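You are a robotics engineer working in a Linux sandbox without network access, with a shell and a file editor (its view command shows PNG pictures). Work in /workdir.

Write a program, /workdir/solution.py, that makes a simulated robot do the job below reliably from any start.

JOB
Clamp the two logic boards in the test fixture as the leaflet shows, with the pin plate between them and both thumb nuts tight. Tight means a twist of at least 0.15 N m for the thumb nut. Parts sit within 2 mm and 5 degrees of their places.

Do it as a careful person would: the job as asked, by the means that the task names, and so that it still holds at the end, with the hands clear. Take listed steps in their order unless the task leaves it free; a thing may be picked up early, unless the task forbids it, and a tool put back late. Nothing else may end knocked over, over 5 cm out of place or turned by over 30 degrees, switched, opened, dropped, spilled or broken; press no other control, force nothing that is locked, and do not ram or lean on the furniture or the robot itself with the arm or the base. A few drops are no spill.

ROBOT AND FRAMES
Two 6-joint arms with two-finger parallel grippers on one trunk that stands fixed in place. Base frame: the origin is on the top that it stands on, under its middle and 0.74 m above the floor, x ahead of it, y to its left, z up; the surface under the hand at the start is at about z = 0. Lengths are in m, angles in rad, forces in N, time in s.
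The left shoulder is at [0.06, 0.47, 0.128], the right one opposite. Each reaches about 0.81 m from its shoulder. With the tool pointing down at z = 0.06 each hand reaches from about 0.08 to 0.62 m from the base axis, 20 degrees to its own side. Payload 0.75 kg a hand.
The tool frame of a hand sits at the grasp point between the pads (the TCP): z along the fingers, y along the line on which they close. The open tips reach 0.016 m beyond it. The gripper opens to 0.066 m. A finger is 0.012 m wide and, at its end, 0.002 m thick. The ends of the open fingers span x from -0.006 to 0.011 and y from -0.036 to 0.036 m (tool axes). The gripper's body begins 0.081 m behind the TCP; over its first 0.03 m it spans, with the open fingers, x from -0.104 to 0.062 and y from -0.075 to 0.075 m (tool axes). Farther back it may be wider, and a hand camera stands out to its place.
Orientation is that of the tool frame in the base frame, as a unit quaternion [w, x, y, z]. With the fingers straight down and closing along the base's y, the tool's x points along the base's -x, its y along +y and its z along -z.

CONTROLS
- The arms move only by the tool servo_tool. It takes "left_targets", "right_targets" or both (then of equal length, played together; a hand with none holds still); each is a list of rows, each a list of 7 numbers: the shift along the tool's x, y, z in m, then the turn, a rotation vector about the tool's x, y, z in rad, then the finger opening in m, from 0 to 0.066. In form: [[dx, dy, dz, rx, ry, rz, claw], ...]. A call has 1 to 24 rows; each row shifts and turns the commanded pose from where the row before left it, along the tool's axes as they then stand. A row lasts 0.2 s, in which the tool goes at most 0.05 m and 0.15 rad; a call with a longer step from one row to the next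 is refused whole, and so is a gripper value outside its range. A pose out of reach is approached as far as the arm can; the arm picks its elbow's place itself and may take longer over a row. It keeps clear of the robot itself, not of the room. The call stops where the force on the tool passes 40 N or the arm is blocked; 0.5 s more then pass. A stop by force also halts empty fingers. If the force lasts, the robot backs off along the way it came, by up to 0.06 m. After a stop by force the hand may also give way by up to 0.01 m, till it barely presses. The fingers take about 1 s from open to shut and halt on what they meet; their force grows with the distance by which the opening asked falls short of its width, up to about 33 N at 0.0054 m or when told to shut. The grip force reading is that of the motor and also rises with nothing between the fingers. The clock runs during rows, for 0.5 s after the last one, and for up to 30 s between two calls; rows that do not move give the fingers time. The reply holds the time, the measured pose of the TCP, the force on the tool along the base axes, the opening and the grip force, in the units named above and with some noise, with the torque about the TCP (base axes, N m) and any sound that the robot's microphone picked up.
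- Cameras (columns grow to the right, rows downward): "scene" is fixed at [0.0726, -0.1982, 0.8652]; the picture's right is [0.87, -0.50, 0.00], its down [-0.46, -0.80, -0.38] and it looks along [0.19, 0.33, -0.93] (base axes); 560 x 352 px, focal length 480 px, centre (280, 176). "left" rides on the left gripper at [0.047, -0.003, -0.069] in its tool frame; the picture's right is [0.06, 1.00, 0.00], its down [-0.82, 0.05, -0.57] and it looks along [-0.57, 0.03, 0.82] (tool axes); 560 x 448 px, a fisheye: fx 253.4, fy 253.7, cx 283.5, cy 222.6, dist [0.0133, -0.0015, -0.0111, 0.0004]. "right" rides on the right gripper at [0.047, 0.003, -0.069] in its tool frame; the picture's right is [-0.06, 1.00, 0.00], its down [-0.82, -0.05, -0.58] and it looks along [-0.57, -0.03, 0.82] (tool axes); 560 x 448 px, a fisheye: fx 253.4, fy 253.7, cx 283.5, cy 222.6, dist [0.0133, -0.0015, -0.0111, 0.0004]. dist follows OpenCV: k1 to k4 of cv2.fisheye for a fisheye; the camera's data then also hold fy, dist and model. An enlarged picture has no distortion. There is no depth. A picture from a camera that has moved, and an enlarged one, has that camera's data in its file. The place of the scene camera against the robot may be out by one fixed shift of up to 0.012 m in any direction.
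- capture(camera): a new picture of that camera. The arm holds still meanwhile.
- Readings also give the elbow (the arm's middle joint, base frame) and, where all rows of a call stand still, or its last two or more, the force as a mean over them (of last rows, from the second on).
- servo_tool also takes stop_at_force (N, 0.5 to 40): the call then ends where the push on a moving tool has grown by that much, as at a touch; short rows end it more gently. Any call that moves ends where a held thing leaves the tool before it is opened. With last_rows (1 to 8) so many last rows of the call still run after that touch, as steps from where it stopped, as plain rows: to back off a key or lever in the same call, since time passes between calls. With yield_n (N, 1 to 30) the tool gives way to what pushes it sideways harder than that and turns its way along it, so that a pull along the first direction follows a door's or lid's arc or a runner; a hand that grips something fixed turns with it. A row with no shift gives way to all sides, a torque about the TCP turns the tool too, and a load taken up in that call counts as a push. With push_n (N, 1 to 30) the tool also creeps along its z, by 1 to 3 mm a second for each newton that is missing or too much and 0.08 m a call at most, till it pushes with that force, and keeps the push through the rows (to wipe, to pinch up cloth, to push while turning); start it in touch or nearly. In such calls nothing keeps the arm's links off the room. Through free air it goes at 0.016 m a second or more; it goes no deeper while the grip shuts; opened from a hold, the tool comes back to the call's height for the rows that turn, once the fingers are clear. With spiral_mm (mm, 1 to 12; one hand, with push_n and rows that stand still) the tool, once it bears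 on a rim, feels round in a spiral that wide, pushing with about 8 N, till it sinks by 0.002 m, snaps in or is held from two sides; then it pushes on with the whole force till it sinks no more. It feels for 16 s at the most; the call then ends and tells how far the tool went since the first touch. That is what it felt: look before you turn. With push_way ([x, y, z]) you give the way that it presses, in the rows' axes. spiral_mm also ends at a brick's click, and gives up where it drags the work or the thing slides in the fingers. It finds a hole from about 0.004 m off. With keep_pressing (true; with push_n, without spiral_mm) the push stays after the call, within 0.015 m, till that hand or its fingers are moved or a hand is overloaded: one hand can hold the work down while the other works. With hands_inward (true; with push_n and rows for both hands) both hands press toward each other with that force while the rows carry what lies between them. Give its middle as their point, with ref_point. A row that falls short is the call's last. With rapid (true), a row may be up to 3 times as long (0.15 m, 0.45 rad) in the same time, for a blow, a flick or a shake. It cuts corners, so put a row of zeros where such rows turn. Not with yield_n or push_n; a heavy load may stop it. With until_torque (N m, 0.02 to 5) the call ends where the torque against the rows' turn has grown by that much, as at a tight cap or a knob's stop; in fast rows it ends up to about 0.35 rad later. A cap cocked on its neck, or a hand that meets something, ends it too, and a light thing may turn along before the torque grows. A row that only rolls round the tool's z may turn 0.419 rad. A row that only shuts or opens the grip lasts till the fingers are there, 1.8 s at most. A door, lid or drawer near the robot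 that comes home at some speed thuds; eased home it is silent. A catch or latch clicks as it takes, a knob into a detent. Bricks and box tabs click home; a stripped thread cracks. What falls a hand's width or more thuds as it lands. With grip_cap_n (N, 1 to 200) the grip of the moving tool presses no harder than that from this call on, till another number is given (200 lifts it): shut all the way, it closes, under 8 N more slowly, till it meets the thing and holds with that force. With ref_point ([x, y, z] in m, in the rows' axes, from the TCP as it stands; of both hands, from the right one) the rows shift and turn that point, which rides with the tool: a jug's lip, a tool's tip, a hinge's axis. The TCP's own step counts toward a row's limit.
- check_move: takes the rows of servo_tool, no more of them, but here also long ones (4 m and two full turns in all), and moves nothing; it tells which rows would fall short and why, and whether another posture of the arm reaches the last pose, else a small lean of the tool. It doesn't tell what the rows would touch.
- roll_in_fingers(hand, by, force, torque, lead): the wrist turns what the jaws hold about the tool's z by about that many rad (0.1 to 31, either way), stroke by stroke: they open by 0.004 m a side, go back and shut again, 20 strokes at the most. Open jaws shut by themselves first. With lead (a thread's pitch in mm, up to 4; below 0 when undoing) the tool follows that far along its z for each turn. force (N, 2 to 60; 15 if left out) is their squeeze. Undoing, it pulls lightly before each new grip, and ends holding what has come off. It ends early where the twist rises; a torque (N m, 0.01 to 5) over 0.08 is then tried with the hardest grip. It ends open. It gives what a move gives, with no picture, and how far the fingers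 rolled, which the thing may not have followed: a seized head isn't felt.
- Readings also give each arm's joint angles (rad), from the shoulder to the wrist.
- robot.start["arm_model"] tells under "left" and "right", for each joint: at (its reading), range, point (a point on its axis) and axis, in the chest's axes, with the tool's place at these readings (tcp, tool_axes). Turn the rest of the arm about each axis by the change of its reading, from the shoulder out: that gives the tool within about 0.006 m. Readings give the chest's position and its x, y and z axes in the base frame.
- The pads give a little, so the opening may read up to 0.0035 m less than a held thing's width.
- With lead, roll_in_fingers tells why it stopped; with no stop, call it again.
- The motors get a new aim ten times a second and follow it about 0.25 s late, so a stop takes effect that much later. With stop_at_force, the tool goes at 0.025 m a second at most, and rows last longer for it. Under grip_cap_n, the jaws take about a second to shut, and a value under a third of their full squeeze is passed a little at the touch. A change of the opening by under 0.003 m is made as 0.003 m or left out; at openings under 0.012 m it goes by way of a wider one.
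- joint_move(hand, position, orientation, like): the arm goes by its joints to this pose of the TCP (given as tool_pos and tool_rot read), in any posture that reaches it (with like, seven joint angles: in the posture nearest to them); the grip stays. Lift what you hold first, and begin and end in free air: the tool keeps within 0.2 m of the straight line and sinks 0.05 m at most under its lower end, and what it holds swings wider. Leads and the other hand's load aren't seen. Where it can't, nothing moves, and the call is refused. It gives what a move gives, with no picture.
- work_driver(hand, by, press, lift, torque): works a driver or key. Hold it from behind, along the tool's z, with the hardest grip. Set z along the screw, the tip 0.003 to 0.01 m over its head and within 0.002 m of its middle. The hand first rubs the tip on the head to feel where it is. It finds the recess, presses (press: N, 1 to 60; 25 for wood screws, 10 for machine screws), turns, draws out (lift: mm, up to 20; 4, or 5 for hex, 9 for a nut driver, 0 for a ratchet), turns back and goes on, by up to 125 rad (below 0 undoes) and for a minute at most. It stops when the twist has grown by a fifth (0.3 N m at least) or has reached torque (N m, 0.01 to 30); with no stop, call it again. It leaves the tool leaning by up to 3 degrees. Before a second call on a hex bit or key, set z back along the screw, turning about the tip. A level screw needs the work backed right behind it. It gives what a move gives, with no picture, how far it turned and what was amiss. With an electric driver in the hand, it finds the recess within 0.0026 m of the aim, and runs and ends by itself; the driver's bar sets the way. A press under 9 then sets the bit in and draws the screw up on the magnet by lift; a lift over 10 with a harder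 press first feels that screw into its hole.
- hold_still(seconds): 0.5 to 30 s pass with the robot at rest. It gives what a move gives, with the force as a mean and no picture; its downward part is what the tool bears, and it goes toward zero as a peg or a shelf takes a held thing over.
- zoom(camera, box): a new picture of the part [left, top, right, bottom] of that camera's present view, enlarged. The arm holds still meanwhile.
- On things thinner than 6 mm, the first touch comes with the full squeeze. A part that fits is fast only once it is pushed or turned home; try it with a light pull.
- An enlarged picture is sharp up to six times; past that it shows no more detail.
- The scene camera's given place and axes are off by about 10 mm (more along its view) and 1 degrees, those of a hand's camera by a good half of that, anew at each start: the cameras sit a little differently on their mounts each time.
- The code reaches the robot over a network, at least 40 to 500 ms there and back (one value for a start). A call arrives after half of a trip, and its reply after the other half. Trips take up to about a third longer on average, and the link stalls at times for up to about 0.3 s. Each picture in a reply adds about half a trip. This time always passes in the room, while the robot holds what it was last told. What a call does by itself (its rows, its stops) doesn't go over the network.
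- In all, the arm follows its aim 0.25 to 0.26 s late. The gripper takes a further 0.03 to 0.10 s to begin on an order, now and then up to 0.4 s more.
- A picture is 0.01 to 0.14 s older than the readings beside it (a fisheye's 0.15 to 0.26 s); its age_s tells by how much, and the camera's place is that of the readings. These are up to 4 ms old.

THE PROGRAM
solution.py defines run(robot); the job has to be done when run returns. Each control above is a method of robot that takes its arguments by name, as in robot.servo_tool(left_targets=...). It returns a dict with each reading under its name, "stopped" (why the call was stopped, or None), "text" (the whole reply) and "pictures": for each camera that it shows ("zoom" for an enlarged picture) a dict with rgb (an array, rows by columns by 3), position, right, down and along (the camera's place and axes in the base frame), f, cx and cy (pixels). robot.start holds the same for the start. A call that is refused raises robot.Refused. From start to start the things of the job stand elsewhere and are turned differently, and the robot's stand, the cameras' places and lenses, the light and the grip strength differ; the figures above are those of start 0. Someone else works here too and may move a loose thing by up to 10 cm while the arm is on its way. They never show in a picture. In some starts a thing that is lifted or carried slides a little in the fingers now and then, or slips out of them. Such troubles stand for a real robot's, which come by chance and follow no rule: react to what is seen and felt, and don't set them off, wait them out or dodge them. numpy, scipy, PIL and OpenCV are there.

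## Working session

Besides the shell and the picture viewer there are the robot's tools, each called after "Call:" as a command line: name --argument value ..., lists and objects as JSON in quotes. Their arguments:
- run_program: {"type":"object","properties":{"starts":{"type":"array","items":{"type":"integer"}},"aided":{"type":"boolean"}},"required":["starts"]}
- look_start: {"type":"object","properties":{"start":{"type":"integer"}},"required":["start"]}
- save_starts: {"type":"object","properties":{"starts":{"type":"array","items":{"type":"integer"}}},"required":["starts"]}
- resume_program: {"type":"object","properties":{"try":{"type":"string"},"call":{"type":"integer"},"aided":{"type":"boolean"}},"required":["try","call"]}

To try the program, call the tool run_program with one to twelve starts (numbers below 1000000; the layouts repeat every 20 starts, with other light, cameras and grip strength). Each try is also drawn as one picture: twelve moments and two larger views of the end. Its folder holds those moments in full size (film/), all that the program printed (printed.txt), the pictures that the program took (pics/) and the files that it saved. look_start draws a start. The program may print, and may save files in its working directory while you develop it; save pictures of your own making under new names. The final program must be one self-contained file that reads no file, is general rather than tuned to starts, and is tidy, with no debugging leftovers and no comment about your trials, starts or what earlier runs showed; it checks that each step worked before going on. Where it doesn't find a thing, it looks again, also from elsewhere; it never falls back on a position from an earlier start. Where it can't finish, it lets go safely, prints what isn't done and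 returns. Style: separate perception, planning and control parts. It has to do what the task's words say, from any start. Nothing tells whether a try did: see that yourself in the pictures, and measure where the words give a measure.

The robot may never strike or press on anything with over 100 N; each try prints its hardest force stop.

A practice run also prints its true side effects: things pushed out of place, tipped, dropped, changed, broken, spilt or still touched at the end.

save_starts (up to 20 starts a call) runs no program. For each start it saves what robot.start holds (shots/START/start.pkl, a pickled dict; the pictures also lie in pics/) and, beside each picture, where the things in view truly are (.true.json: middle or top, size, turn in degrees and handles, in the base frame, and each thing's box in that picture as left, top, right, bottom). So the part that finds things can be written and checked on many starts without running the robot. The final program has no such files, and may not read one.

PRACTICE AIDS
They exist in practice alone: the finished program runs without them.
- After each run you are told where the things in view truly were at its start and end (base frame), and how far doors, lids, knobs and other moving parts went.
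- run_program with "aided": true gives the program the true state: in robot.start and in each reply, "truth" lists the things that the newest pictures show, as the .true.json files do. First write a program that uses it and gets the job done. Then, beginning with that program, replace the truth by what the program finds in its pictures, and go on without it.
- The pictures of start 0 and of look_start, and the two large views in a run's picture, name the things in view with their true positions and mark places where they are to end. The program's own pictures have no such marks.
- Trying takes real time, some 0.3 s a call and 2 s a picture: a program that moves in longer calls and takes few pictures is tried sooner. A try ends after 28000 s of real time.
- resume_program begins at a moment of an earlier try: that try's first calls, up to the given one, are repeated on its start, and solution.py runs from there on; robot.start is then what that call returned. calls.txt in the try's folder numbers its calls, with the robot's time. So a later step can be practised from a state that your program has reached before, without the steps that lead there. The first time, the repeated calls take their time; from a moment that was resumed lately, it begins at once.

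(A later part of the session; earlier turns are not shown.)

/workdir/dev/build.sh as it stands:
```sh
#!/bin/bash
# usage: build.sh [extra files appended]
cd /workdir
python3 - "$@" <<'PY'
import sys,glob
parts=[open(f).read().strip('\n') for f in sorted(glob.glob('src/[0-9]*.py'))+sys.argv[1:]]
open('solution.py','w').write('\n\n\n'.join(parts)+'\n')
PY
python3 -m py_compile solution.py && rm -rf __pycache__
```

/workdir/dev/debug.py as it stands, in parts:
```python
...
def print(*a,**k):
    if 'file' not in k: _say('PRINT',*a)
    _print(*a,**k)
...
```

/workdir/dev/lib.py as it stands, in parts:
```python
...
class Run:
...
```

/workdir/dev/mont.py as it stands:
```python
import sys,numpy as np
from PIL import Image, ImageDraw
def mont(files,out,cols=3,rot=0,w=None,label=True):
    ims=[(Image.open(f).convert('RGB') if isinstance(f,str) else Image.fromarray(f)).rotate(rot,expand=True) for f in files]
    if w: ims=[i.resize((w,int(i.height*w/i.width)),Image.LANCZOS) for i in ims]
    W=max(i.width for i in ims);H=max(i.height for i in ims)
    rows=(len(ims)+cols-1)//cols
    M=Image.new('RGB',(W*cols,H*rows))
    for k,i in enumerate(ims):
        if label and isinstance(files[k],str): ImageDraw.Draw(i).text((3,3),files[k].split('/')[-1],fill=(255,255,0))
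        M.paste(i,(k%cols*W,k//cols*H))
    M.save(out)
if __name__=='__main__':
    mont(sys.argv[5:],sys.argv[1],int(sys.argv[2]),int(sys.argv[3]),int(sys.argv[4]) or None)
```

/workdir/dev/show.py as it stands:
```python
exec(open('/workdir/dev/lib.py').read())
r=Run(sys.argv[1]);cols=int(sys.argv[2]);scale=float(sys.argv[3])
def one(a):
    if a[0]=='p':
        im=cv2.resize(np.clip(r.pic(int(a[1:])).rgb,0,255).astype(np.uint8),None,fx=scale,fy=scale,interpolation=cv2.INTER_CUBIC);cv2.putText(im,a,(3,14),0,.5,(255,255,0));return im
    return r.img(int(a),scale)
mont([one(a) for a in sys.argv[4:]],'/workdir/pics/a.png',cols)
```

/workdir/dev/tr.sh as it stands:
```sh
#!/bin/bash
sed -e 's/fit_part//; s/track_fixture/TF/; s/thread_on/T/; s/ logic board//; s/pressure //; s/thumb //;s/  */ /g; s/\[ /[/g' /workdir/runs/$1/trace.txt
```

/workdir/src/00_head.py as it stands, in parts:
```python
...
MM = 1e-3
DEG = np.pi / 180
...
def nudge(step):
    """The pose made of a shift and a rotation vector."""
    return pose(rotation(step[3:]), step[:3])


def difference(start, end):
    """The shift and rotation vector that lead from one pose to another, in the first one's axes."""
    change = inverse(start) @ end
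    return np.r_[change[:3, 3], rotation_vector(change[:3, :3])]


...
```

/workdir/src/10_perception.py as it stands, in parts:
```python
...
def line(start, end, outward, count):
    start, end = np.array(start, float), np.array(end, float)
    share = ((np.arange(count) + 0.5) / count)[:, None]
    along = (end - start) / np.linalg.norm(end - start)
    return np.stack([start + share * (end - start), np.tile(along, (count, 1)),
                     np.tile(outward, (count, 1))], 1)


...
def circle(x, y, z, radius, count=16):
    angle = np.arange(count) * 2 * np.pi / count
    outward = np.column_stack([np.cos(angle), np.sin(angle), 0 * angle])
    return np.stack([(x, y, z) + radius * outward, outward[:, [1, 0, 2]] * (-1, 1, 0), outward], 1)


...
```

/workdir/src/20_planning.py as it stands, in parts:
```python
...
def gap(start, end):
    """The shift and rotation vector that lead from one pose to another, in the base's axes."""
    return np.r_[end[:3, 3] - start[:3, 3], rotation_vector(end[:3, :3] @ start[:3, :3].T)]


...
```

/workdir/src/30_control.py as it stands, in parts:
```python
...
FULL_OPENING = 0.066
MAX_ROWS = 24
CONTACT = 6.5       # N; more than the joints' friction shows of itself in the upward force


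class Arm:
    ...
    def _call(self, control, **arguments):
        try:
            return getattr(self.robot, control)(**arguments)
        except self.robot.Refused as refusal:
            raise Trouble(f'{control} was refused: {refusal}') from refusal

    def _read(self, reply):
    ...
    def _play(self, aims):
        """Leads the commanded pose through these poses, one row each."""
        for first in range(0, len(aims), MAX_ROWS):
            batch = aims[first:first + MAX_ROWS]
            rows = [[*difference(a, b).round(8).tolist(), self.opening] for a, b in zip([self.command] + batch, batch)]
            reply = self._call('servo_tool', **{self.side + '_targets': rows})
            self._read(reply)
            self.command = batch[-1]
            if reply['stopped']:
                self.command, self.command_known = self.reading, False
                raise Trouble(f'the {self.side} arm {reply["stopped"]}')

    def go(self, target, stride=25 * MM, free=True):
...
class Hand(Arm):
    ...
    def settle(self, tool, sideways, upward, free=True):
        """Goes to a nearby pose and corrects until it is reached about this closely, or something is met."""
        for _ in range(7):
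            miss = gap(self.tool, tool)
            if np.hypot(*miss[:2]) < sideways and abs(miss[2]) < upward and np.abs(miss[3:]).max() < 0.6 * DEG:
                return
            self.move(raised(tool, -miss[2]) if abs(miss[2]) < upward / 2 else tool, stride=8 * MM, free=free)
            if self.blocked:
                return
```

```bash
cd /workdir && cat > /tmp/f.py <<'E'
exec(open('/workdir/dev/lib.py').read())
np.set_printoptions(precision=1)
for n,z in (('017_start0',(-1.7,-3,-1.4)),('017_start14',(-1.3,1.9,1.4))):
    r=Run(n)
    i=[k for k,m in enumerate(r.moves) if np.abs((m[7][:3,3]-m[8][:3,3])*1e3-z).max()<0.08][0]
    for m in r.moves[i-7:i+1]:
        side,where,q0,qt,qc,q1=m[:6]
        print('want',((qt-q0)*1e3)[:5],'cmd-q0',((qc-q0)*1e3)[:5],'moved',((q1-q0)*1e3)[:5],'cmd-q1',((qc-q1)*1e3)[:5])
    print()
E
python3 /tmp/f.py
```

```text
want [ 3.   0.2  4.2  0.5 -2.8] cmd-q0 [  7.5 -13.7  12.7   2.9 -19.3] moved [ 4.9 -0.6  3.1 -0.1 -2.6] cmd-q1 [  2.6 -13.1   9.6   3.  -16.8]
want [ -0.8  -1.9  13.5   1.  -25.5] cmd-q0 [ -1.3 -33.8  22.4   4.3 -42.1] moved [  0.5  -0.8   2.4   0.7 -11.6] cmd-q1 [ -1.8 -33.1  20.    3.6 -30.5]
want [ -1.3  -1.2  11.2   0.3 -13.9] cmd-q0 [ -2.4 -27.   23.4   2.3 -34.1] moved [ -3.3  -2.6  16.6  -0.1 -16.7] cmd-q1 [  0.9 -24.4   6.8   2.5 -17.4]
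want [ 2.   1.4 -5.4  0.4  2.8] cmd-q0 [  5.9  -2.3 -26.5   2.7   9. ] moved [  5.9   0.1 -19.7  -1.3  23.8] cmd-q1 [  0.   -2.4  -6.9   4.1 -14.8]
want [ -3.9   1.3  14.3   1.7 -21. ] cmd-q0 [ -4.4  -2.8  24.9   6.4 -40.4] moved [ -0.1   1.7  15.    2.8 -19.7] cmd-q1 [ -4.3  -4.5   9.9   3.6 -20.7]
want [-3.9  0.  -0.  -1.1 -2.4] cmd-q0 [ -5.5 -15.2  -3.7  -1.3 -22.1] moved [-1.6 -1.4 -4.3 -3.4  0.3] cmd-q1 [ -3.9 -13.9   0.6   2.1 -22.4]
want [-2.2  1.   3.6  2.3 -1.6] cmd-q0 [ -4.5  -5.8  14.6   6.7 -22.1] moved [-3.1  1.1  1.1  6.  -2.5] cmd-q1 [ -1.4  -6.9  13.6   0.7 -19.6]
want [ 0.9 -0.1  2.6 -3.7  0.9] cmd-q0 [  3.6 -16.   14.4  -4.   -1.1] moved [ 0.2 -0.3  7.6 -0.1 11. ] cmd-q1 [  3.4 -15.7   6.7  -3.9 -12.1]

want [-1.5 -0.6  5.5  2.4 -7.9] cmd-q0 [ -5.5 -24.3   8.6   4.8 -13.4] moved [-4.2 -1.1  4.2  5.5 -6.3] cmd-q1 [ -1.3 -23.2   4.4  -0.7  -7.1]
want [-0.2  0.5  7.2  2.9 -8.7] cmd-q0 [ -0.8 -16.6  10.6   4.4 -14.7] moved [ 0.  -0.3  3.4  0.  -3.1] cmd-q1 [ -0.8 -16.3   7.3   4.3 -11.6]
want [-0.2  0.8  3.8  2.9 -5.7] cmd-q0 [ -0.8 -14.    8.4   5.2 -13.3] moved [-0.9  0.2  5.7  0.9 -2. ] cmd-q1 [  0.1 -14.3   2.7   4.3 -11.3]
want [ 0.7  0.9 -1.5  2.  -4.3] cmd-q0 [  3.7 -13.8 -18.3   4.9 -13.1] moved [ 0.2 -1.2 -7.4  3.3 -4.4] cmd-q1 [  3.5 -12.6 -10.9   1.6  -8.7]
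want [ 0.5  1.8  5.5 -1.3  0.7] cmd-q0 [ 2.8 -6.8  9.6 -4.1  2.2] moved [-0.7  1.6 17.1  0.5  1.6] cmd-q1 [ 3.5 -8.4 -7.5 -4.7  0.6]
want [  1.2   0.1 -11.6  -1.8  -0.9] cmd-q0 [  5.  -18.7 -26.8  -5.6  -7.2] moved [  1.    0.5 -16.7  -5.7   1. ] cmd-q1 [  4.  -19.2 -10.1   0.1  -8.2]
want [ 0.2 -0.4  5.1  3.9 -1.9] cmd-q0 [  1.6 -22.2   5.7   6.4 -11.2] moved [-0.2 -1.2  2.6  5.2 -6.6] cmd-q1 [  1.9 -21.    3.1   1.1  -4.6]
want [ 0.5  0.8  2.5 -1.4  4.7] cmd-q0 [  3.  -13.5   3.8  -3.8   9.5] moved [ 0.8 -1.1  1.1 -2.  18.8] cmd-q1 [  2.3 -12.4   2.7  -1.8  -9.3]
```

```bash
cd /workdir && cat > dev/lagplot.py <<'E'
exec(open('/workdir/dev/lib.py').read())
rows=[]
for n in sys.argv[1:]:
    r=Run(n);im=np.full((6*110,2*620,3),255,np.uint8)
    for c,side in enumerate(('left','right')):
        ms=[m for m in r.moves if m[0]==side]
        for k,m in enumerate(ms):
            lag=(m[4]-m[5])*1e3;mv=(m[5]-m[2])*1e3
            x=c*620+10+int(k*600/len(ms))
            for j in range(6):
                y0=j*110+55
                cv2.line(im,(c*620,y0),(c*620+610,y0),(200,200,200)) if k==0 else 0
                col=(255,0,0) if mv[j]>3 else (0,0,255) if mv[j]<-3 else (150,150,150)
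                cv2.circle(im,(x,int(y0-np.clip(lag[j],-36,36)*1.5)),2,col,-1)
            if 'regrip' in m[1]: cv2.line(im,(x,0),(x,5),(0,150,0))
    rows.append(im)
cv2.imwrite('/workdir/pics/a.png',np.vstack(rows)[...,::-1])
E
python3 dev/lagplot.py 017_start0 017_start14
```

```text
(no output)
```

View /workdir/pics/a.png

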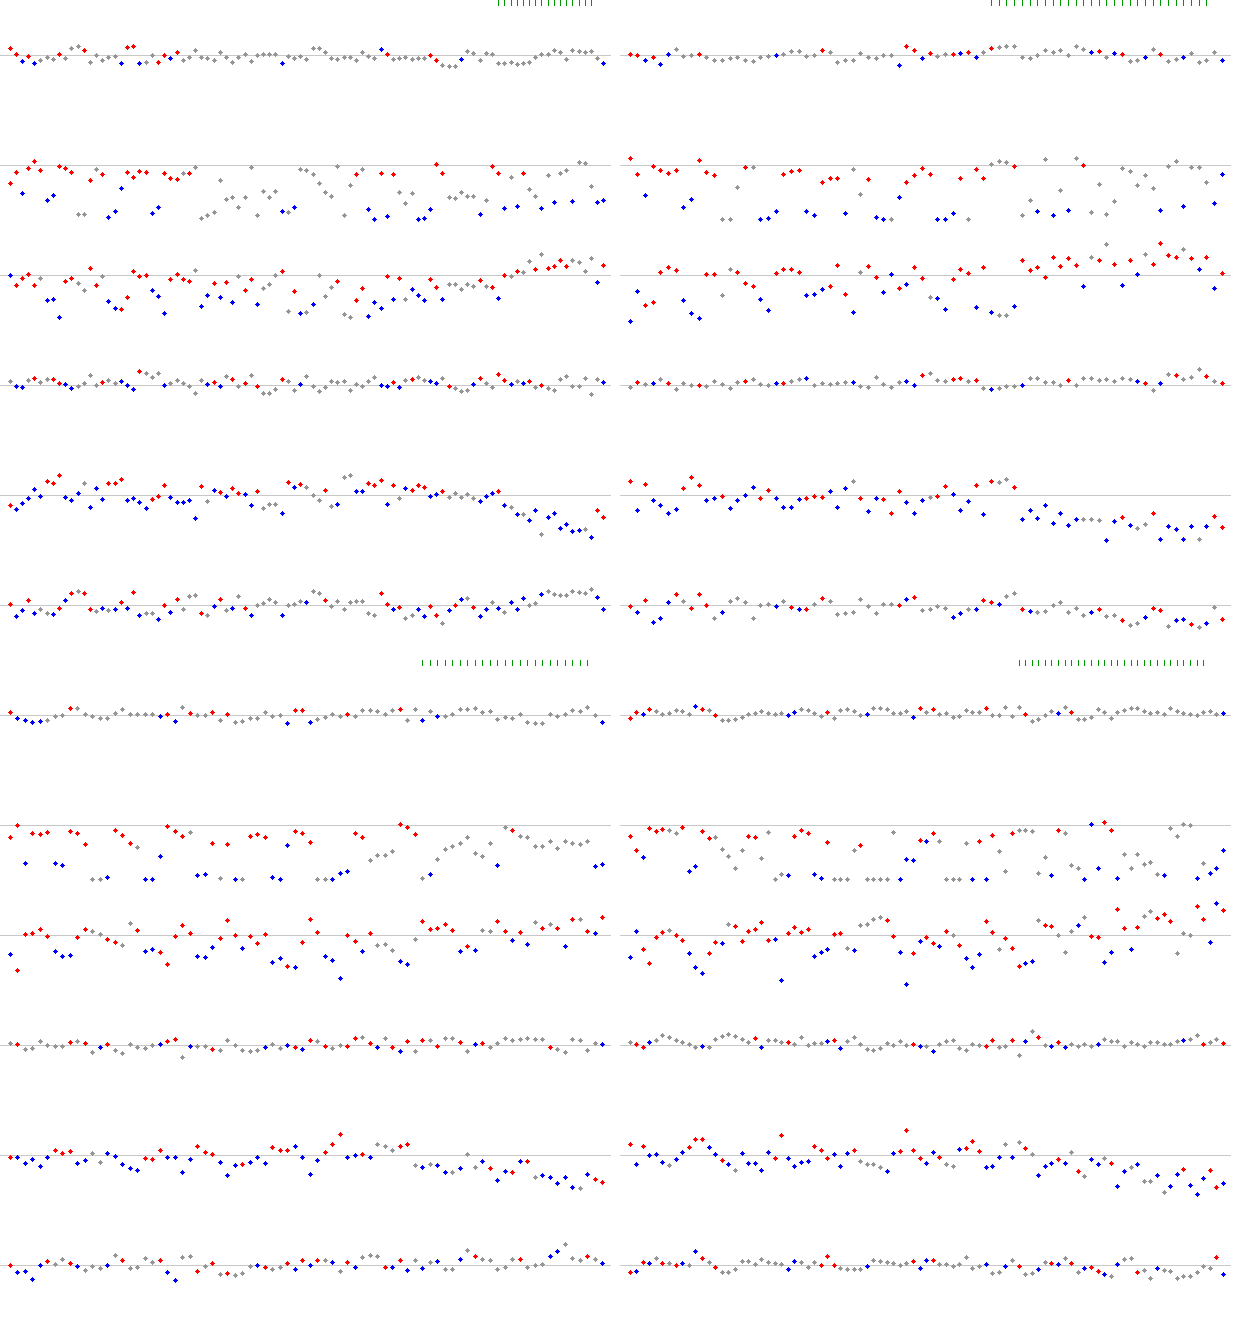

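```bash
cd /workdir && sed -n '3,4p;165,172p' runs/017_start0/calls.txt | cut -c1-330; cat > /tmp/f.py <<'E'
exec(open('/workdir/dev/lib.py').read())
r=Run('017_start0')
for i in (166,167,168,169,200,201):
    n,k,o=r.calls[i];print(i,n,[v[:2] for v in k.values() if isinstance(v,list)],len(list(k.values())[0]))
print(r.calls[200][2]['text'])
E
python3 /tmp/f.py
```

```text
3 7.7 s servo_tool
4 8.2 s capture
165 254.6 s servo_tool
166 256.5 s servo_tool
167 257.9 s servo_tool
168 258.3 s zoom
169 260.1 s servo_tool
170 262.5 s servo_tool
171 262.9 s zoom
172 266.3 s servo_tool
166 servo_tool [[[-0.00276476, 0.00031547, -0.0088523, -0.00541379, -0.01523976, 0.00404515, 0.044], [0.00015129, 0.00029574, -0.00392472, -0.00072726, 0.00034279, -0.00238958, 0.044]]] 5
167 servo_tool [[[0.00334028, -0.00178921, 0.00962978, 0.00834521, 0.0180579, -0.00408687, 0.066], [0.0, 0.0, 0.0, 0.0, 0.0, 0.0, 0.066]]] 2
168 zoom [[154, 9]] 4
169 servo_tool [[[-0.00157225, 0.00056524, -0.00649715, -0.00531863, -0.01802486, 0.0048055, 0.066], [0.00024206, 0.00040937, -0.0091456, -0.00061964, 0.00029194, -0.00171369, 0.066]]] 3
200 servo_tool [[[-0.0, 0.0, 2.069e-05, 0.0, 0.0, 0.13, 0.0], [0.0, 0.0, 2.069e-05, 0.0, 0.0, 0.13, 0.0]]] 10
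201 servo_tool [[[-0.0, -0.0, 2.069e-05, 0.0, -0.0, 0.13, 0.0], [0.0, -0.0, 2.069e-05, 0.0, 0.0, 0.13, 0.0]]] 10
clock: 314.4
left_tool_pos: [0.2591, 0.0792, 0.077]
left_tool_rot: [-0.012, 0.93, 0.367, 0.029]
left_ft_force: [-2.0, 1.7, 5.6]
left_moment: [-0.12, 0.07, 0.01]
left_grip_width: 0.024
left_grasp_force: 33.0
left_joint angles: [1.126, 0.368, 0.0, 1.578, -0.063, 1.218, -1.241]
left_elbow: [0.1299, 0.3221, 0.386]
right_tool_pos: [0.3393, -0.3306, 0.2561]
right_tool_rot: [0.01, 0.002, 1.0, 0.01]
right_ft_force: [-0.2, 1.0, -0.2]
right_moment: [-0.03, 0.01, 0.01]
right_grip_width: 0.0658
right_grasp_force: 0.1
right_joint angles: [0.456, -0.171, 0.0, 1.669, 0.012, 1.618, 0.459]
right_elbow: [0.0669, -0.467, 0.434]
left joints allow a turn about the tool's z of: [1.745, -4.189]
chest position: [0.0001, -0.0001, 0.1281]
chest axes: [[1.0, 0.0, 0.0001], [0.0, 1.0, 0.0], [-0.0001, 0.0, 1.0]]
```

```bash
cd /workdir && cat > solution.py <<'E'
import numpy as np
from scipy.spatial.transform import Rotation
def run(robot):
    def play(rows):
        for i in range(0,len(rows),24): r=robot.servo_tool(left_targets=[[*map(float,x),0.066] for x in rows[i:i+24]])
        return r
    def state():
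        play([[0,0,-.01,0,0,-.05]]*2);r=play([[0,0,.005,0,0,.025]]*4)
        return np.r_[np.array(r['left_tool_pos'])*1e3,r['left_joint angles'][6]*1e3]
    a=state()
    for name,rows in (('none',[[0]*6]),('dz 2e-5 x480 =9.6',[[0,0,2e-5,0,0,0]]*480),('dz -6e-5 x240=-14.4',[[0,0,-6e-5,0,0,0]]*240),('dz 1.4e-4 x120=16.8',[[0,0,1.4e-4,0,0,0]]*120),
        ('dz -2e-5 +roll x480=-9.6',([[0,0,-2e-5,0,0,.13]]*12+[[0,0,-2e-5,0,0,-.13]]*12)*20),
        ('rz 4e-5 x480=19.2',[[0,0,0,0,0,.01004],[0,0,0,0,0,-.00996]]*240),
        ('roll .13/.39 ',([[0,0,0,0,0,-.13]]*18+[[0,0,0,0,0,.39]]*6)*15),
        ):
        play(rows);b=state();print(name,(b-a).round(1));a=b
E
```

```text
(no output)
```

Call:
run_program --starts '[0]' --aided true

```text
start 0: the program ran to its end; ended at 477 s after 107 calls; force stops 0; side effects: none; picture: runs/018_start0/film.png
truly, at the start (base frame, m): green logic board middle [0.235, 0.175, 0.016], turned -104.0 degrees; pin plate middle [0.222, -0.12, 0.017], turned -69.0 degrees; blue logic board middle [0.322, -0.125, 0.016], turned -12.0 degrees; pressure bar middle [0.32, 0.195, 0.018], turned -81.0 degrees; thumb nut middle [0.332, 0.069, 0.014], turned 100.0 degrees; thumb nut middle [0.35, -0.01, 0.014], turned 90.0 degrees; test fixture middle [0.255, 0.025, 0.035], turned -90.0 degrees; grey job board middle [0.28, 0.025, 0.007], turned -90.0 degrees; test fixture leaflet middle [0.529, 0.055, 0.133], turned -88.0 degrees
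truly, at the end (base frame, m): green logic board middle [0.235, 0.175, 0.016], turned -104.0 degrees; pin plate middle [0.222, -0.12, 0.017], turned -69.0 degrees; blue logic board middle [0.322, -0.125, 0.016], turned -12.0 degrees; pressure bar middle [0.32, 0.195, 0.018], turned -81.0 degrees; thumb nut middle [0.332, 0.069, 0.014], turned 100.0 degrees; thumb nut middle [0.35, -0.01, 0.014], turned 90.0 degrees; test fixture middle [0.255, 0.025, 0.035], turned -90.0 degrees; grey job board middle [0.28, 0.025, 0.007], turned -90.0 degrees; test fixture leaflet middle [0.529, 0.055, 0.133], turned -88.0 degrees
none [ 0.6 -0.2 -1.8 -2. ]
dz 2e-5 x480 =9.6 [0.4 1.2 2.1 5. ]
dz -6e-5 x240=-14.4 [ 1.  -2.9 22.6  0. ]
dz 1.4e-4 x120=16.8 [  0.3   0.8 -11.1  -2. ]
dz -2e-5 +roll x480=-9.6 [-1.2  1.2  1.1  6. ]
rz 4e-5 x480=19.2 [ -1.3  -1.5   0.9 -39. ]
roll .13/.39  [  14.    11.4  -23.6 2126. ]
```

```bash
cd /workdir && python3 - <<'E'
p='src/30_control.py';s=open(p).read()
a=s.index('        for first in range(0, len(aims), MAX_ROWS):');b=s.index("            if reply['stopped']:\n                self.command, self.command_known = self.reading, False\n                raise")
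s=s[:a]+'''        for first in range(0, len(aims), MAX_ROWS):
            rows, command = [], self.command
            for aim in aims[first:first + MAX_ROWS]:
                step = np.round(difference(command, aim) / ROW_RESOLUTION) * ROW_RESOLUTION
                command = command @ nudge(step)
                rows.append([*step.tolist(), self.opening])
            reply = self._call('servo_tool', **{self.side + '_targets': rows})
            self._read(reply)
            self.command = command
'''+s[b:]
s=s.replace('''MAX_ROWS = 24
''','''MAX_ROWS = 24
ROW_RESOLUTION = np.repeat([0.1 * MM, 0.01 * DEG], 3)
''')
s=s.replace('''        for _ in range(7):
            miss = gap(self.tool, tool)
            if np.hypot(*miss[:2]) < sideways and abs(miss[2]) < upward and np.abs(miss[3:]).max() < 0.6 * DEG:
                return
''','''        for ease in np.r_[np.ones(5), np.linspace(1.1, 2, 7)]:
            miss = gap(self.tool, tool)
            if max(np.hypot(*miss[:2]) / sideways, abs(miss[2]) / upward, np.abs(miss[3:]).max() / (0.6 * DEG)) < ease:
                return
''')
open(p,'w').write(s)
E
dev/build.sh dev/debug.py
```

```text
(no output)
```

Call:
run_program --starts '[15,8,4,5]'

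```text
start 15: the program ran to its end; ended at 661 s after 514 calls; force stops 0; side effects: none; picture: runs/019_start15/film.png
truly, at the start (base frame, m): green logic board middle [0.185, 0.225, 0.016], turned -104.0 degrees; pin plate middle [0.172, -0.07, 0.017], turned -69.0 degrees; blue logic board middle [0.272, -0.075, 0.016], turned -12.0 degrees; pressure bar middle [0.27, 0.245, 0.018], turned -81.0 degrees; thumb nut middle [0.3, 0.11, 0.014], turned 90.0 degrees; thumb nut middle [0.286, 0.017, 0.014], turned -123.0 degrees; test fixture middle [0.205, 0.075, 0.035], turned -90.0 degrees; grey job board middle [0.23, 0.075, 0.007], turned -90.0 degrees; test fixture leaflet middle [0.492, 0.048, 0.133], turned -96.0 degrees; pencil middle [0.553, -0.319, 0.089], turned -29.0 degrees
truly, at the end (base frame, m): green logic board middle [0.204, 0.074, 0.036], turned -91.0 degrees; pin plate middle [0.205, 0.074, 0.041], turned -91.0 degrees; blue logic board middle [0.205, 0.074, 0.045], turned -91.0 degrees; pressure bar middle [0.204, 0.074, 0.051], turned -91.0 degrees; thumb nut middle [0.205, 0.126, 0.063], turned -53.0 degrees; thumb nut middle [0.203, 0.022, 0.063], turned -69.0 degrees; pencil middle [0.553, -0.319, 0.089], turned -29.0 degrees; pen middle [0.556, -0.35, 0.075], turned 29.0 degrees; pen middle [0.579, -0.363, 0.075], turned 91.0 degrees; marker pen middle [0.583, -0.318, 0.072], turned 17.0 degrees; pencil middle [0.608, -0.35, 0.089], turned 150.0 degrees; pen middle [0.605, -0.321, 0.075], turned -152.0 degrees; pen pot middle [0.581, -0.335, 0.049], turned -90.0 degrees; duct tape middle [0.55, -0.46, 0.024], turned -90.0 degrees; test fixture leaflet middle [0.492, 0.048, 0.133], turned -96.0 degrees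; test fixture middle [0.204, 0.074, 0.035], turned -91.0 degrees
Done: the boards are clamped and both thumb nuts are tight.

start 8: the program ran to its end; ended at 650 s after 523 calls; force stops 0; side effects: none; picture: runs/019_start8/film.png
truly, at the start (base frame, m): green logic board middle [0.135, 0.175, 0.016], turned -104.0 degrees; pin plate middle [0.122, -0.12, 0.017], turned -69.0 degrees; blue logic board middle [0.222, -0.125, 0.016], turned -12.0 degrees; pressure bar middle [0.22, 0.195, 0.018], turned -81.0 degrees; thumb nut middle [0.243, 0.035, 0.014], turned 22.0 degrees; thumb nut middle [0.25, -0.01, 0.014], turned 90.0 degrees; test fixture leaflet middle [0.457, 0.004, 0.133], turned -96.0 degrees; grey job board middle [0.18, 0.025, 0.007], turned -90.0 degrees; test fixture middle [0.155, 0.025, 0.035], turned -90.0 degrees; pencil middle [0.503, -0.369, 0.089], turned -29.0 degrees; marker pen middle [0.533, -0.368, 0.072], turned 17.0 degrees; pen pot middle [0.531, -0.384, 0.049], turned -90.0 degrees
truly, at the end (base frame, m): pin plate middle [0.155, 0.025, 0.041], turned -90.0 degrees; blue logic board middle [0.155, 0.025, 0.045], turned -90.0 degrees; pressure bar middle [0.155, 0.025, 0.051], turned -90.0 degrees; thumb nut middle [0.155, 0.077, 0.063], turned 164.0 degrees; thumb nut middle [0.155, -0.027, 0.063], turned 136.0 degrees; pencil middle [0.503, -0.369, 0.089], turned -29.0 degrees; pen middle [0.506, -0.4, 0.075], turned 29.0 degrees; marker pen middle [0.533, -0.368, 0.072], turned 17.0 degrees; pen middle [0.53, -0.412, 0.075], turned 91.0 degrees; pen middle [0.555, -0.371, 0.075], turned -152.0 degrees; pencil middle [0.558, -0.4, 0.089], turned 150.0 degrees; pen pot middle [0.531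, -0.384, 0.049], turned -90.0 degrees; duct tape middle [0.5, -0.51, 0.024], turned -90.0 degrees; tissue box middle [0.5, 0.555, 0.085], turned -82.0 degrees; test fixture leaflet middle [0.457, 0.004, 0.133], turned -96.0 degrees; grey job board middle [0.18, 0.025, 0.007], turned -90.0 degrees
pin plate: the pin plate is nowhere to be seen
Done: the boards are clamped and both thumb nuts are tight.

start 4: the program ran to its end; ended at 719 s after 543 calls; force stops 0; side effects: none; picture: runs/019_start4/film.png
truly, at the start (base frame, m): green logic board middle [0.235, 0.175, 0.016], turned -104.0 degrees; pin plate middle [0.222, -0.12, 0.017], turned -69.0 degrees; blue logic board middle [0.322, -0.125, 0.016], turned -12.0 degrees; pressure bar middle [0.32, 0.195, 0.018], turned -81.0 degrees; thumb nut middle [0.35, 0.06, 0.014], turned 90.0 degrees; thumb nut middle [0.331, -0.037, 0.014], turned -103.0 degrees; test fixture middle [0.255, 0.025, 0.035], turned -90.0 degrees; grey job board middle [0.28, 0.025, 0.007], turned -90.0 degrees; test fixture leaflet middle [0.541, 0.081, 0.133], turned -83.0 degrees; pen middle [0.606, -0.4, 0.075], turned 29.0 degrees; marker pen middle [0.633, -0.368, 0.072], turned 17.0 degrees; tissue box middle [0.6, 0.555, 0.085], turned -82.0 degrees; pen pot middle [0.631, -0.384, 0.049], turned -90.0 degrees
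truly, at the end (base frame, m): green logic board middle [0.254, 0.025, 0.036], turned -90.0 degrees; pin plate middle [0.255, 0.025, 0.041], turned -90.0 degrees; blue logic board middle [0.255, 0.025, 0.045], turned -90.0 degrees; pressure bar middle [0.254, 0.025, 0.051], turned -90.0 degrees; thumb nut middle [0.255, 0.077, 0.063], turned -58.0 degrees; thumb nut middle [0.254, -0.027, 0.063], turned -54.0 degrees; pencil middle [0.603, -0.369, 0.089], turned -29.0 degrees; pen middle [0.606, -0.4, 0.075], turned 29.0 degrees; marker pen middle [0.633, -0.368, 0.072], turned 17.0 degrees; pen middle [0.63, -0.412, 0.075], turned 91.0 degrees; test fixture leaflet middle [0.541, 0.081, 0.133], turned -83.0 degrees; pen middle [0.655, -0.371, 0.075], turned -152.0 degrees; pencil middle [0.658, -0.4, 0.089], turned 150.0 degrees; pen pot middle [0.631, -0.384, 0.049], turned -90.0 degrees; test fixture middle [0.255, 0.025, 0.035], turned -90.0 degrees; duct tape middle [0.6, -0.51, 0.024], turned -90.0 degrees
Done: the boards are clamped and both thumb nuts are tight.

start 5: the program ran to its end; ended at 403 s after 260 calls; force stops 0; side effects: none; picture: runs/019_start5/film.png
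truly, at the start (base frame, m): green logic board middle [0.185, 0.175, 0.016], turned -104.0 degrees; pin plate middle [0.172, -0.12, 0.017], turned -69.0 degrees; blue logic board middle [0.272, -0.125, 0.016], turned -12.0 degrees; pressure bar middle [0.27, 0.195, 0.018], turned -81.0 degrees; thumb nut middle [0.3, 0.06, 0.014], turned 90.0 degrees; thumb nut middle [0.316, -0.035, 0.014], turned 50.0 degrees; test fixture middle [0.205, 0.025, 0.035], turned -90.0 degrees; grey job board middle [0.23, 0.025, 0.007], turned -90.0 degrees; test fixture leaflet middle [0.504, 0.011, 0.133], turned -90.0 degrees
truly, at the end (base frame, m): green logic board middle [0.205, 0.025, 0.036], turned -90.0 degrees; pin plate middle [0.205, 0.025, 0.041], turned -90.0 degrees; blue logic board middle [0.205, 0.025, 0.045], turned -90.0 degrees; pressure bar middle [0.265, 0.193, 0.018], turned -83.0 degrees; thumb nut middle [0.3, 0.06, 0.014], turned 90.0 degrees; thumb nut middle [0.316, -0.035, 0.014], turned 50.0 degrees; pencil middle [0.553, -0.369, 0.089], turned -29.0 degrees; pen middle [0.556, -0.4, 0.075], turned 29.0 degrees; marker pen middle [0.583, -0.368, 0.072], turned 17.0 degrees; pen middle [0.579, -0.413, 0.075], turned 91.0 degrees; pen middle [0.605, -0.371, 0.075], turned -152.0 degrees; pencil middle [0.608, -0.4, 0.089], turned 150.0 degrees; pen pot middle [0.581, -0.385, 0.049], turned -90.0 degrees; tissue box middle [0.55, 0.555, 0.085], turned -82.0 degrees; duct tape middle [0.55, -0.51, 0.024], turned -90.0 degrees; test fixture leaflet middle [0.504, 0.011, 0.133], turned -90.0 degrees
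pressure bar: lost sight of the fixture
pressure bar: lost sight of the fixture
pressure bar: lost sight of the fixture
pressure bar: lost sight of the fixture
pressure bar: lost sight of the fixture
pressure bar: lost sight of the fixture
pressure bar: lost sight of the fixture
Gave up: the pressure bar would not go on. Not done: pressure bar, thumb nut, thumb nut
```

```bash
cd /workdir; dev/tr.sh 019_start5 | grep -B14 -m1 'PRINT' | cut -c1-170; dev/tr.sh 019_start5 | grep -E 'TF' | cut -c1-110 | tail -32; echo; dev/tr.sh 019_start8 | grep -E '^ #|PRINT' | head -40 | cut -c1-140
```

```text
[110] l take/reach/settle step [-13.1 2.7 -54.7] miss [-0. -0. -0.] F [1.3 -0.7 1.7] p 0.0 w 43.7
 #62 pic43@111 take/follow: bar [-2.4 0.8 -0.1 -0.5 -0. 0.7] n=202 share=1.00
 -- bar in fixture [-167.8 68.4 9.9] tilt [-0.7 -0.4] | in hand [6.4 0.7 31.1]
[112] l take/reach/settle step [0.7 2.5 -14. ] miss [-0. 0. 0.4] F [-0.8 -0.5 1.3] p 0.0 w 43.7
[113] l run/take step [0.1 -0.1 -3.9] miss [-0.1 -0.2 0.6] F [0.3 0.2 1. ] p -0.3 w 43.7
[114] l opening (0,) -> 31.1 g 31.0 F [-0.9 0.1 0.7]
[115] l take/lift step [0. 0. 15.] miss [-0.3 1. -1.6] F [0.2 -1. -2.4] p -3.7 w 31.1
 #63 pic44@116 take/follow: bar [-0.4 0. 0.4 0.2 -0. 0.1] n=180 share=1.00
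 -- bar in fixture [-169.2 68.1 23.7] tilt [-0.4 -0.7] | in hand [4.5 0.1 13.8]
[117] l T/travel/rise step [0. 0. 57.5] miss [-1.5 0.3 -1.8] F [0.2 -0.4 -3.8] p -5.1 w 31.1
[118] l T/travel step [-63.9 -171. 1.8] miss [0.1 -0.8 -0.9] F [-0.5 3.3 -0.8] p -2.1 w 31.1
[119] l T/travel step [-0.1 0.8 -6.8] miss [0.5 0.6 -2. ] F [0.3 -0.3 0.4] p 0.0 w 31.1
 #64 pic45@120 T/sight: bar [-0.1 0. -0. 0.2 -0.1 -0. ] n=181 share=1.00
 #65 pic45@120 T/sight:TF [-0. -0.1 0.1 0. -0. 0.1] n=15 share=0.79
PRINT bar: lost sight of the fixture
 #20 pic19@34 T/sight:TF [-0.1 0.9 0.1 -0. -0. 0.2] n=122 share=0.90
 #22 pic20@38 T/sight:TF [-0.2 0.1 0.5 0. -0. 0. ] n=132 share=0.96
 #24 pic21@40 T/sight:TF [-0.3 0.4 -0.1 0.1 0. 0.1] n=133 share=0.97
 #26 pic22@42 T/sight:TF [0.2 -0.1 -0.1 -0.1 -0.1 0.1] n=132 share=0.96
 #28 pic23@44 T/sight:TF [0. 0.1 0.1 -0. -0. 0. ] n=127 share=0.95
 #30 pic24@46 T/sight:TF [-0.6 0.2 -0.7 -0. 0.2 0.1] n=123 share=0.91
 #32 pic25@50 sight:TF [0.7 -0.3 0.5 0. -0. -0.2] n=204 share=0.98
 #38 pic29@67 T/sight:TF [0.1 0.3 -0. 0.1 0.1 -0.2] n=92 share=0.91
 #40 pic30@73 T/sight:TF [0.1 -0.2 -0.2 -0. -0.1 0.1] n=123 share=0.92
 #42 pic31@75 T/sight:TF [-0. 0.3 -0.1 0.1 0.1 -0.2] n=131 share=0.92
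 #44 pic32@77 T/sight:TF [-0.3 -0.1 0.1 0. -0. 0. ] n=132 share=0.94
 #46 pic33@79 T/sight:TF [0.3 -0.1 0. -0. 0. -0. ] n=119 share=0.94
 #48 pic34@83 sight:TF [-0. -0.1 -0.2 -0.1 0.1 0.1] n=174 share=0.97
 #54 pic38@97 T/sight:TF [0.2 -0.1 0.4 -0. -0.1 -0. ] n=126 share=0.90
 #56 pic39@99 T/sight:TF [-0.1 0.1 -0.4 0.1 -0.1 0.1] n=130 share=0.92
 #58 pic40@101 T/sight:TF [-0.1 0. 0.2 -0. -0. -0. ] n=129 share=0.95
 #60 pic41@105 sight:TF [-0.1 -0.3 0.1 -0. 0. 0. ] n=176 share=0.97
 #65 pic45@120 T/sight:TF [-0. -0.1 0.1 0. -0. 0.1] n=15 share=0.79
 #68 pic47@129 search_fixture:TF [1.6 0.5 -2.4 0.6 -1.9 0.4] n=238 share=0.96
 #73 pic51@142 T/sight:TF [0.5 -1.2 -1.1 -0. 0.1 -1.1] n=10 share=0.37
 #76 pic53@151 search_fixture:TF [1.7 -0.1 -2.4 -0.2 -1.9 0.4] n=239 share=0.96
 #81 pic57@164 T/sight:TF [0.1 0. 0.3 -0. 0. 0. ] n=6 share=0.21
 #84 pic59@173 search_fixture:TF [1.7 -0.2 -2.4 -0.3 -2. 0.4] n=238 share=0.96
 #89 pic63@186 T/sight:TF [0.5 0.8 1.6 0.4 0.7 0.3] n=11 share=0.34
 #92 pic65@195 search_fixture:TF [1.6 -0. -2.3 -0. -1.9 0.4] n=239 share=0.96
 #97 pic69@208 T/sight:TF [0. 0. -0.9 0. -0.1 0. ] n=6 share=0.32
 #100 pic71@217 search_fixture:TF [1.6 -0. -2.4 -0. -1.8 0.4] n=239 share=0.96
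 #105 pic75@230 T/sight:TF [0.3 0.2 0.4 -0. 0. -0. ] n=7 share=0.33
 #108 pic77@239 search_fixture:TF [1.5 0.9 -2.1 1.2 -1.9 0.4] n=240 share=0.97
 #113 pic81@253 T/sight:TF [0.4 -0.2 -0. 0. 0. -0.3] n=8 share=0.32

 #0 pic3@5 run/run/run/survey:find_tool [-2.6 0.7 -4.6 -0. 0. -0.2] n=108 share=1.00
 #1 pic4@6 run/run/run/survey:acquire_fixture [-9.9 -3.9 18.5 -3.2 -3.7 179.7] n=230 share=0.91
 #2 pic5@7 run/survey/identify/find_part: pin plate [7.1 -1.5 -21.7 -4.2 -3.8 -1. ] n=58 share=0.31
 #3 pic5@7 run/survey/identify/find_part: pin plate [-7.9 -7.2 -23.6 -7.4 -11.4 2.6] n=71 share=0.38
 #4 pic6@8 run/survey/identify/find_part: blue [-0.1 -0.2 1.7 -0.4 -0. 0. ] n=197 share=1.00
 #5 pic6@8 run/survey/identify/find_part: blue [-0. 0. 0. -0.1 0.1 0. ] n=156 share=0.79
 #6 pic7@9 run/survey/identify/find_part: bar [-1.5 -0.2 -0.5 0.1 0.3 0. ] n=204 share=1.00
 #7 pic8@10 run/survey/identify/find_part: nut [-5.5 1. -13.1 -0.1 -1.3 -0. ] n=155 share=0.92
 #8 pic9@11 run/survey/identify/find_part: nut [-2.3 -2.4 -13.7 1.2 -0.1 0. ] n=147 share=0.88
 #9 pic10@13 run/run/run/survey:acquire_fixture [4.8 -0.1 1.5 -0.4 -0.5 0.1] n=211 share=0.96
 #10 pic12@17 run/run/run/survey:find_tool [6.6 -3.4 -5.9 -0. 0.2 -0.1] n=108 share=1.00
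 #11 pic13@18 run/run/run/survey:acquire_fixture [-1.9 1.2 -2.6 3.7 2.5 0.3] n=236 share=0.93
 #12 pic14@19 run/survey/identify/find_part: green [0.1 0.3 1.2 -1.4 -0.7 0.2] n=159 share=0.80
 #13 pic14@19 run/survey/identify/find_part: green [0. -0. -0. -0.1 -0.1 0. ] n=180 share=0.91
 #14 pic15@20 run/survey/identify/find_part: pin plate [3. 1.9 -8.7 31.1 -5.2 3. ] n=72 share=0.38
 #15 pic15@20 run/survey/identify/find_part: pin plate [-6. 29.9 -29.5 -5.3 0.5 0.4] n=103 share=0.55
 #16 pic16@22 run/run/run/survey:acquire_fixture [-4.4 0.4 2.6 1.1 -1.5 -0. ] n=180 share=0.96
 #17 pic17@24 approach/identify/find_part: green [-0.6 -0.1 2.9 -0.2 0.1 -0.1] n=197 share=1.00
 #18 pic17@24 approach/identify/find_part: green [-0. 0. -0.1 -0.1 0. 0. ] n=179 share=0.91
 #19 pic18@26 take/follow: green [1.7 -1.4 -0.5 -0.8 -0.5 -0.8] n=182 share=0.92
 #20 pic19@31 take/follow: green [0.1 -0.1 0.6 0.7 0.1 0.1] n=155 share=0.88
 #21 pic20@35 T/sight: green [0.1 0. -0.2 -0.3 -0.1 0.1] n=165 share=0.93
 #22 pic20@35 T/sight:TF [-0.1 -0.5 -0.7 -0.2 0. -0.3] n=94 share=0.90
 #23 pic21@37 T/sight: green [-0.2 -0. 0.3 0.1 0. -0. ] n=159 share=0.90
 #24 pic21@37 T/sight:TF [0.2 -0.3 0.5 0. -0.1 -0.1] n=138 share=0.91
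 #25 pic22@39 T/sight: green [0.1 -0. -0.1 0.1 -0.2 0. ] n=172 share=0.96
 #26 pic22@39 T/sight:TF [0.3 0.2 0.1 -0. -0.1 -0. ] n=127 share=0.91
 #27 pic23@41 T/sight: green [-0. 0. 0.1 0.1 0.2 0. ] n=160 share=0.90
 #28 pic23@41 T/sight:TF [-0.2 -0.4 -0.2 -0. 0. -0.2] n=124 share=0.90
 #29 pic24@43 T/sight: green [0.1 0. -0.1 -0. -0.1 0. ] n=161 share=0.90
 #30 pic24@43 T/sight:TF [0.2 -0.2 -0.1 -0.1 0.1 -0.1] n=113 share=0.86
 #31 pic25@45 T/sight: green [-0.2 0. 0.2 0.2 0.1 -0. ] n=148 share=0.83
 #32 pic25@45 T/sight:TF [-0. -0.1 -0.1 0.1 -0.1 -0. ] n=113 share=0.87
 #33 pic26@49 sight: green [-0.5 0.5 0.5 0. 0.2 0.7] n=188 share=0.96
 #34 pic26@49 sight:TF [-0.3 0.7 0.4 0.1 0.2 0.3] n=204 share=0.95
PRINT pin plate: the pin plate is nowhere to be seen
 #35 pic36@70 approach/search/identify/find_part: pin plate [-0. 0.3 -0.1 -1.7 0.2 -0.2] n=65 share=0.53
 #36 pic36@70 approach/search/identify/find_part: pin plate [-0.1 -0.1 0.1 -1.3 1.1 -0.2] n=81 share=1.00
 #37 pic37@73 approach/identify/find_part: pin plate [0.4 0. 0.8 0.4 -0.1 -0.1] n=184 share=0.98
 #38 pic37@73 approach/identify/find_part: pin plate [0. 0. 0. 0.1 0.1 0. ] n=114 share=0.61
```

```bash
cd /workdir && python3 dev/show.py 019_start5 3 1.0 9 60 65 73 81 113 && cp pics/a.png pics/b.png && python3 dev/show.py 019_start8 4 0.75 p2 3 p11 15 p26 p27 p28 p29 p30 p31 p35 36
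```

```text
(no output)
```

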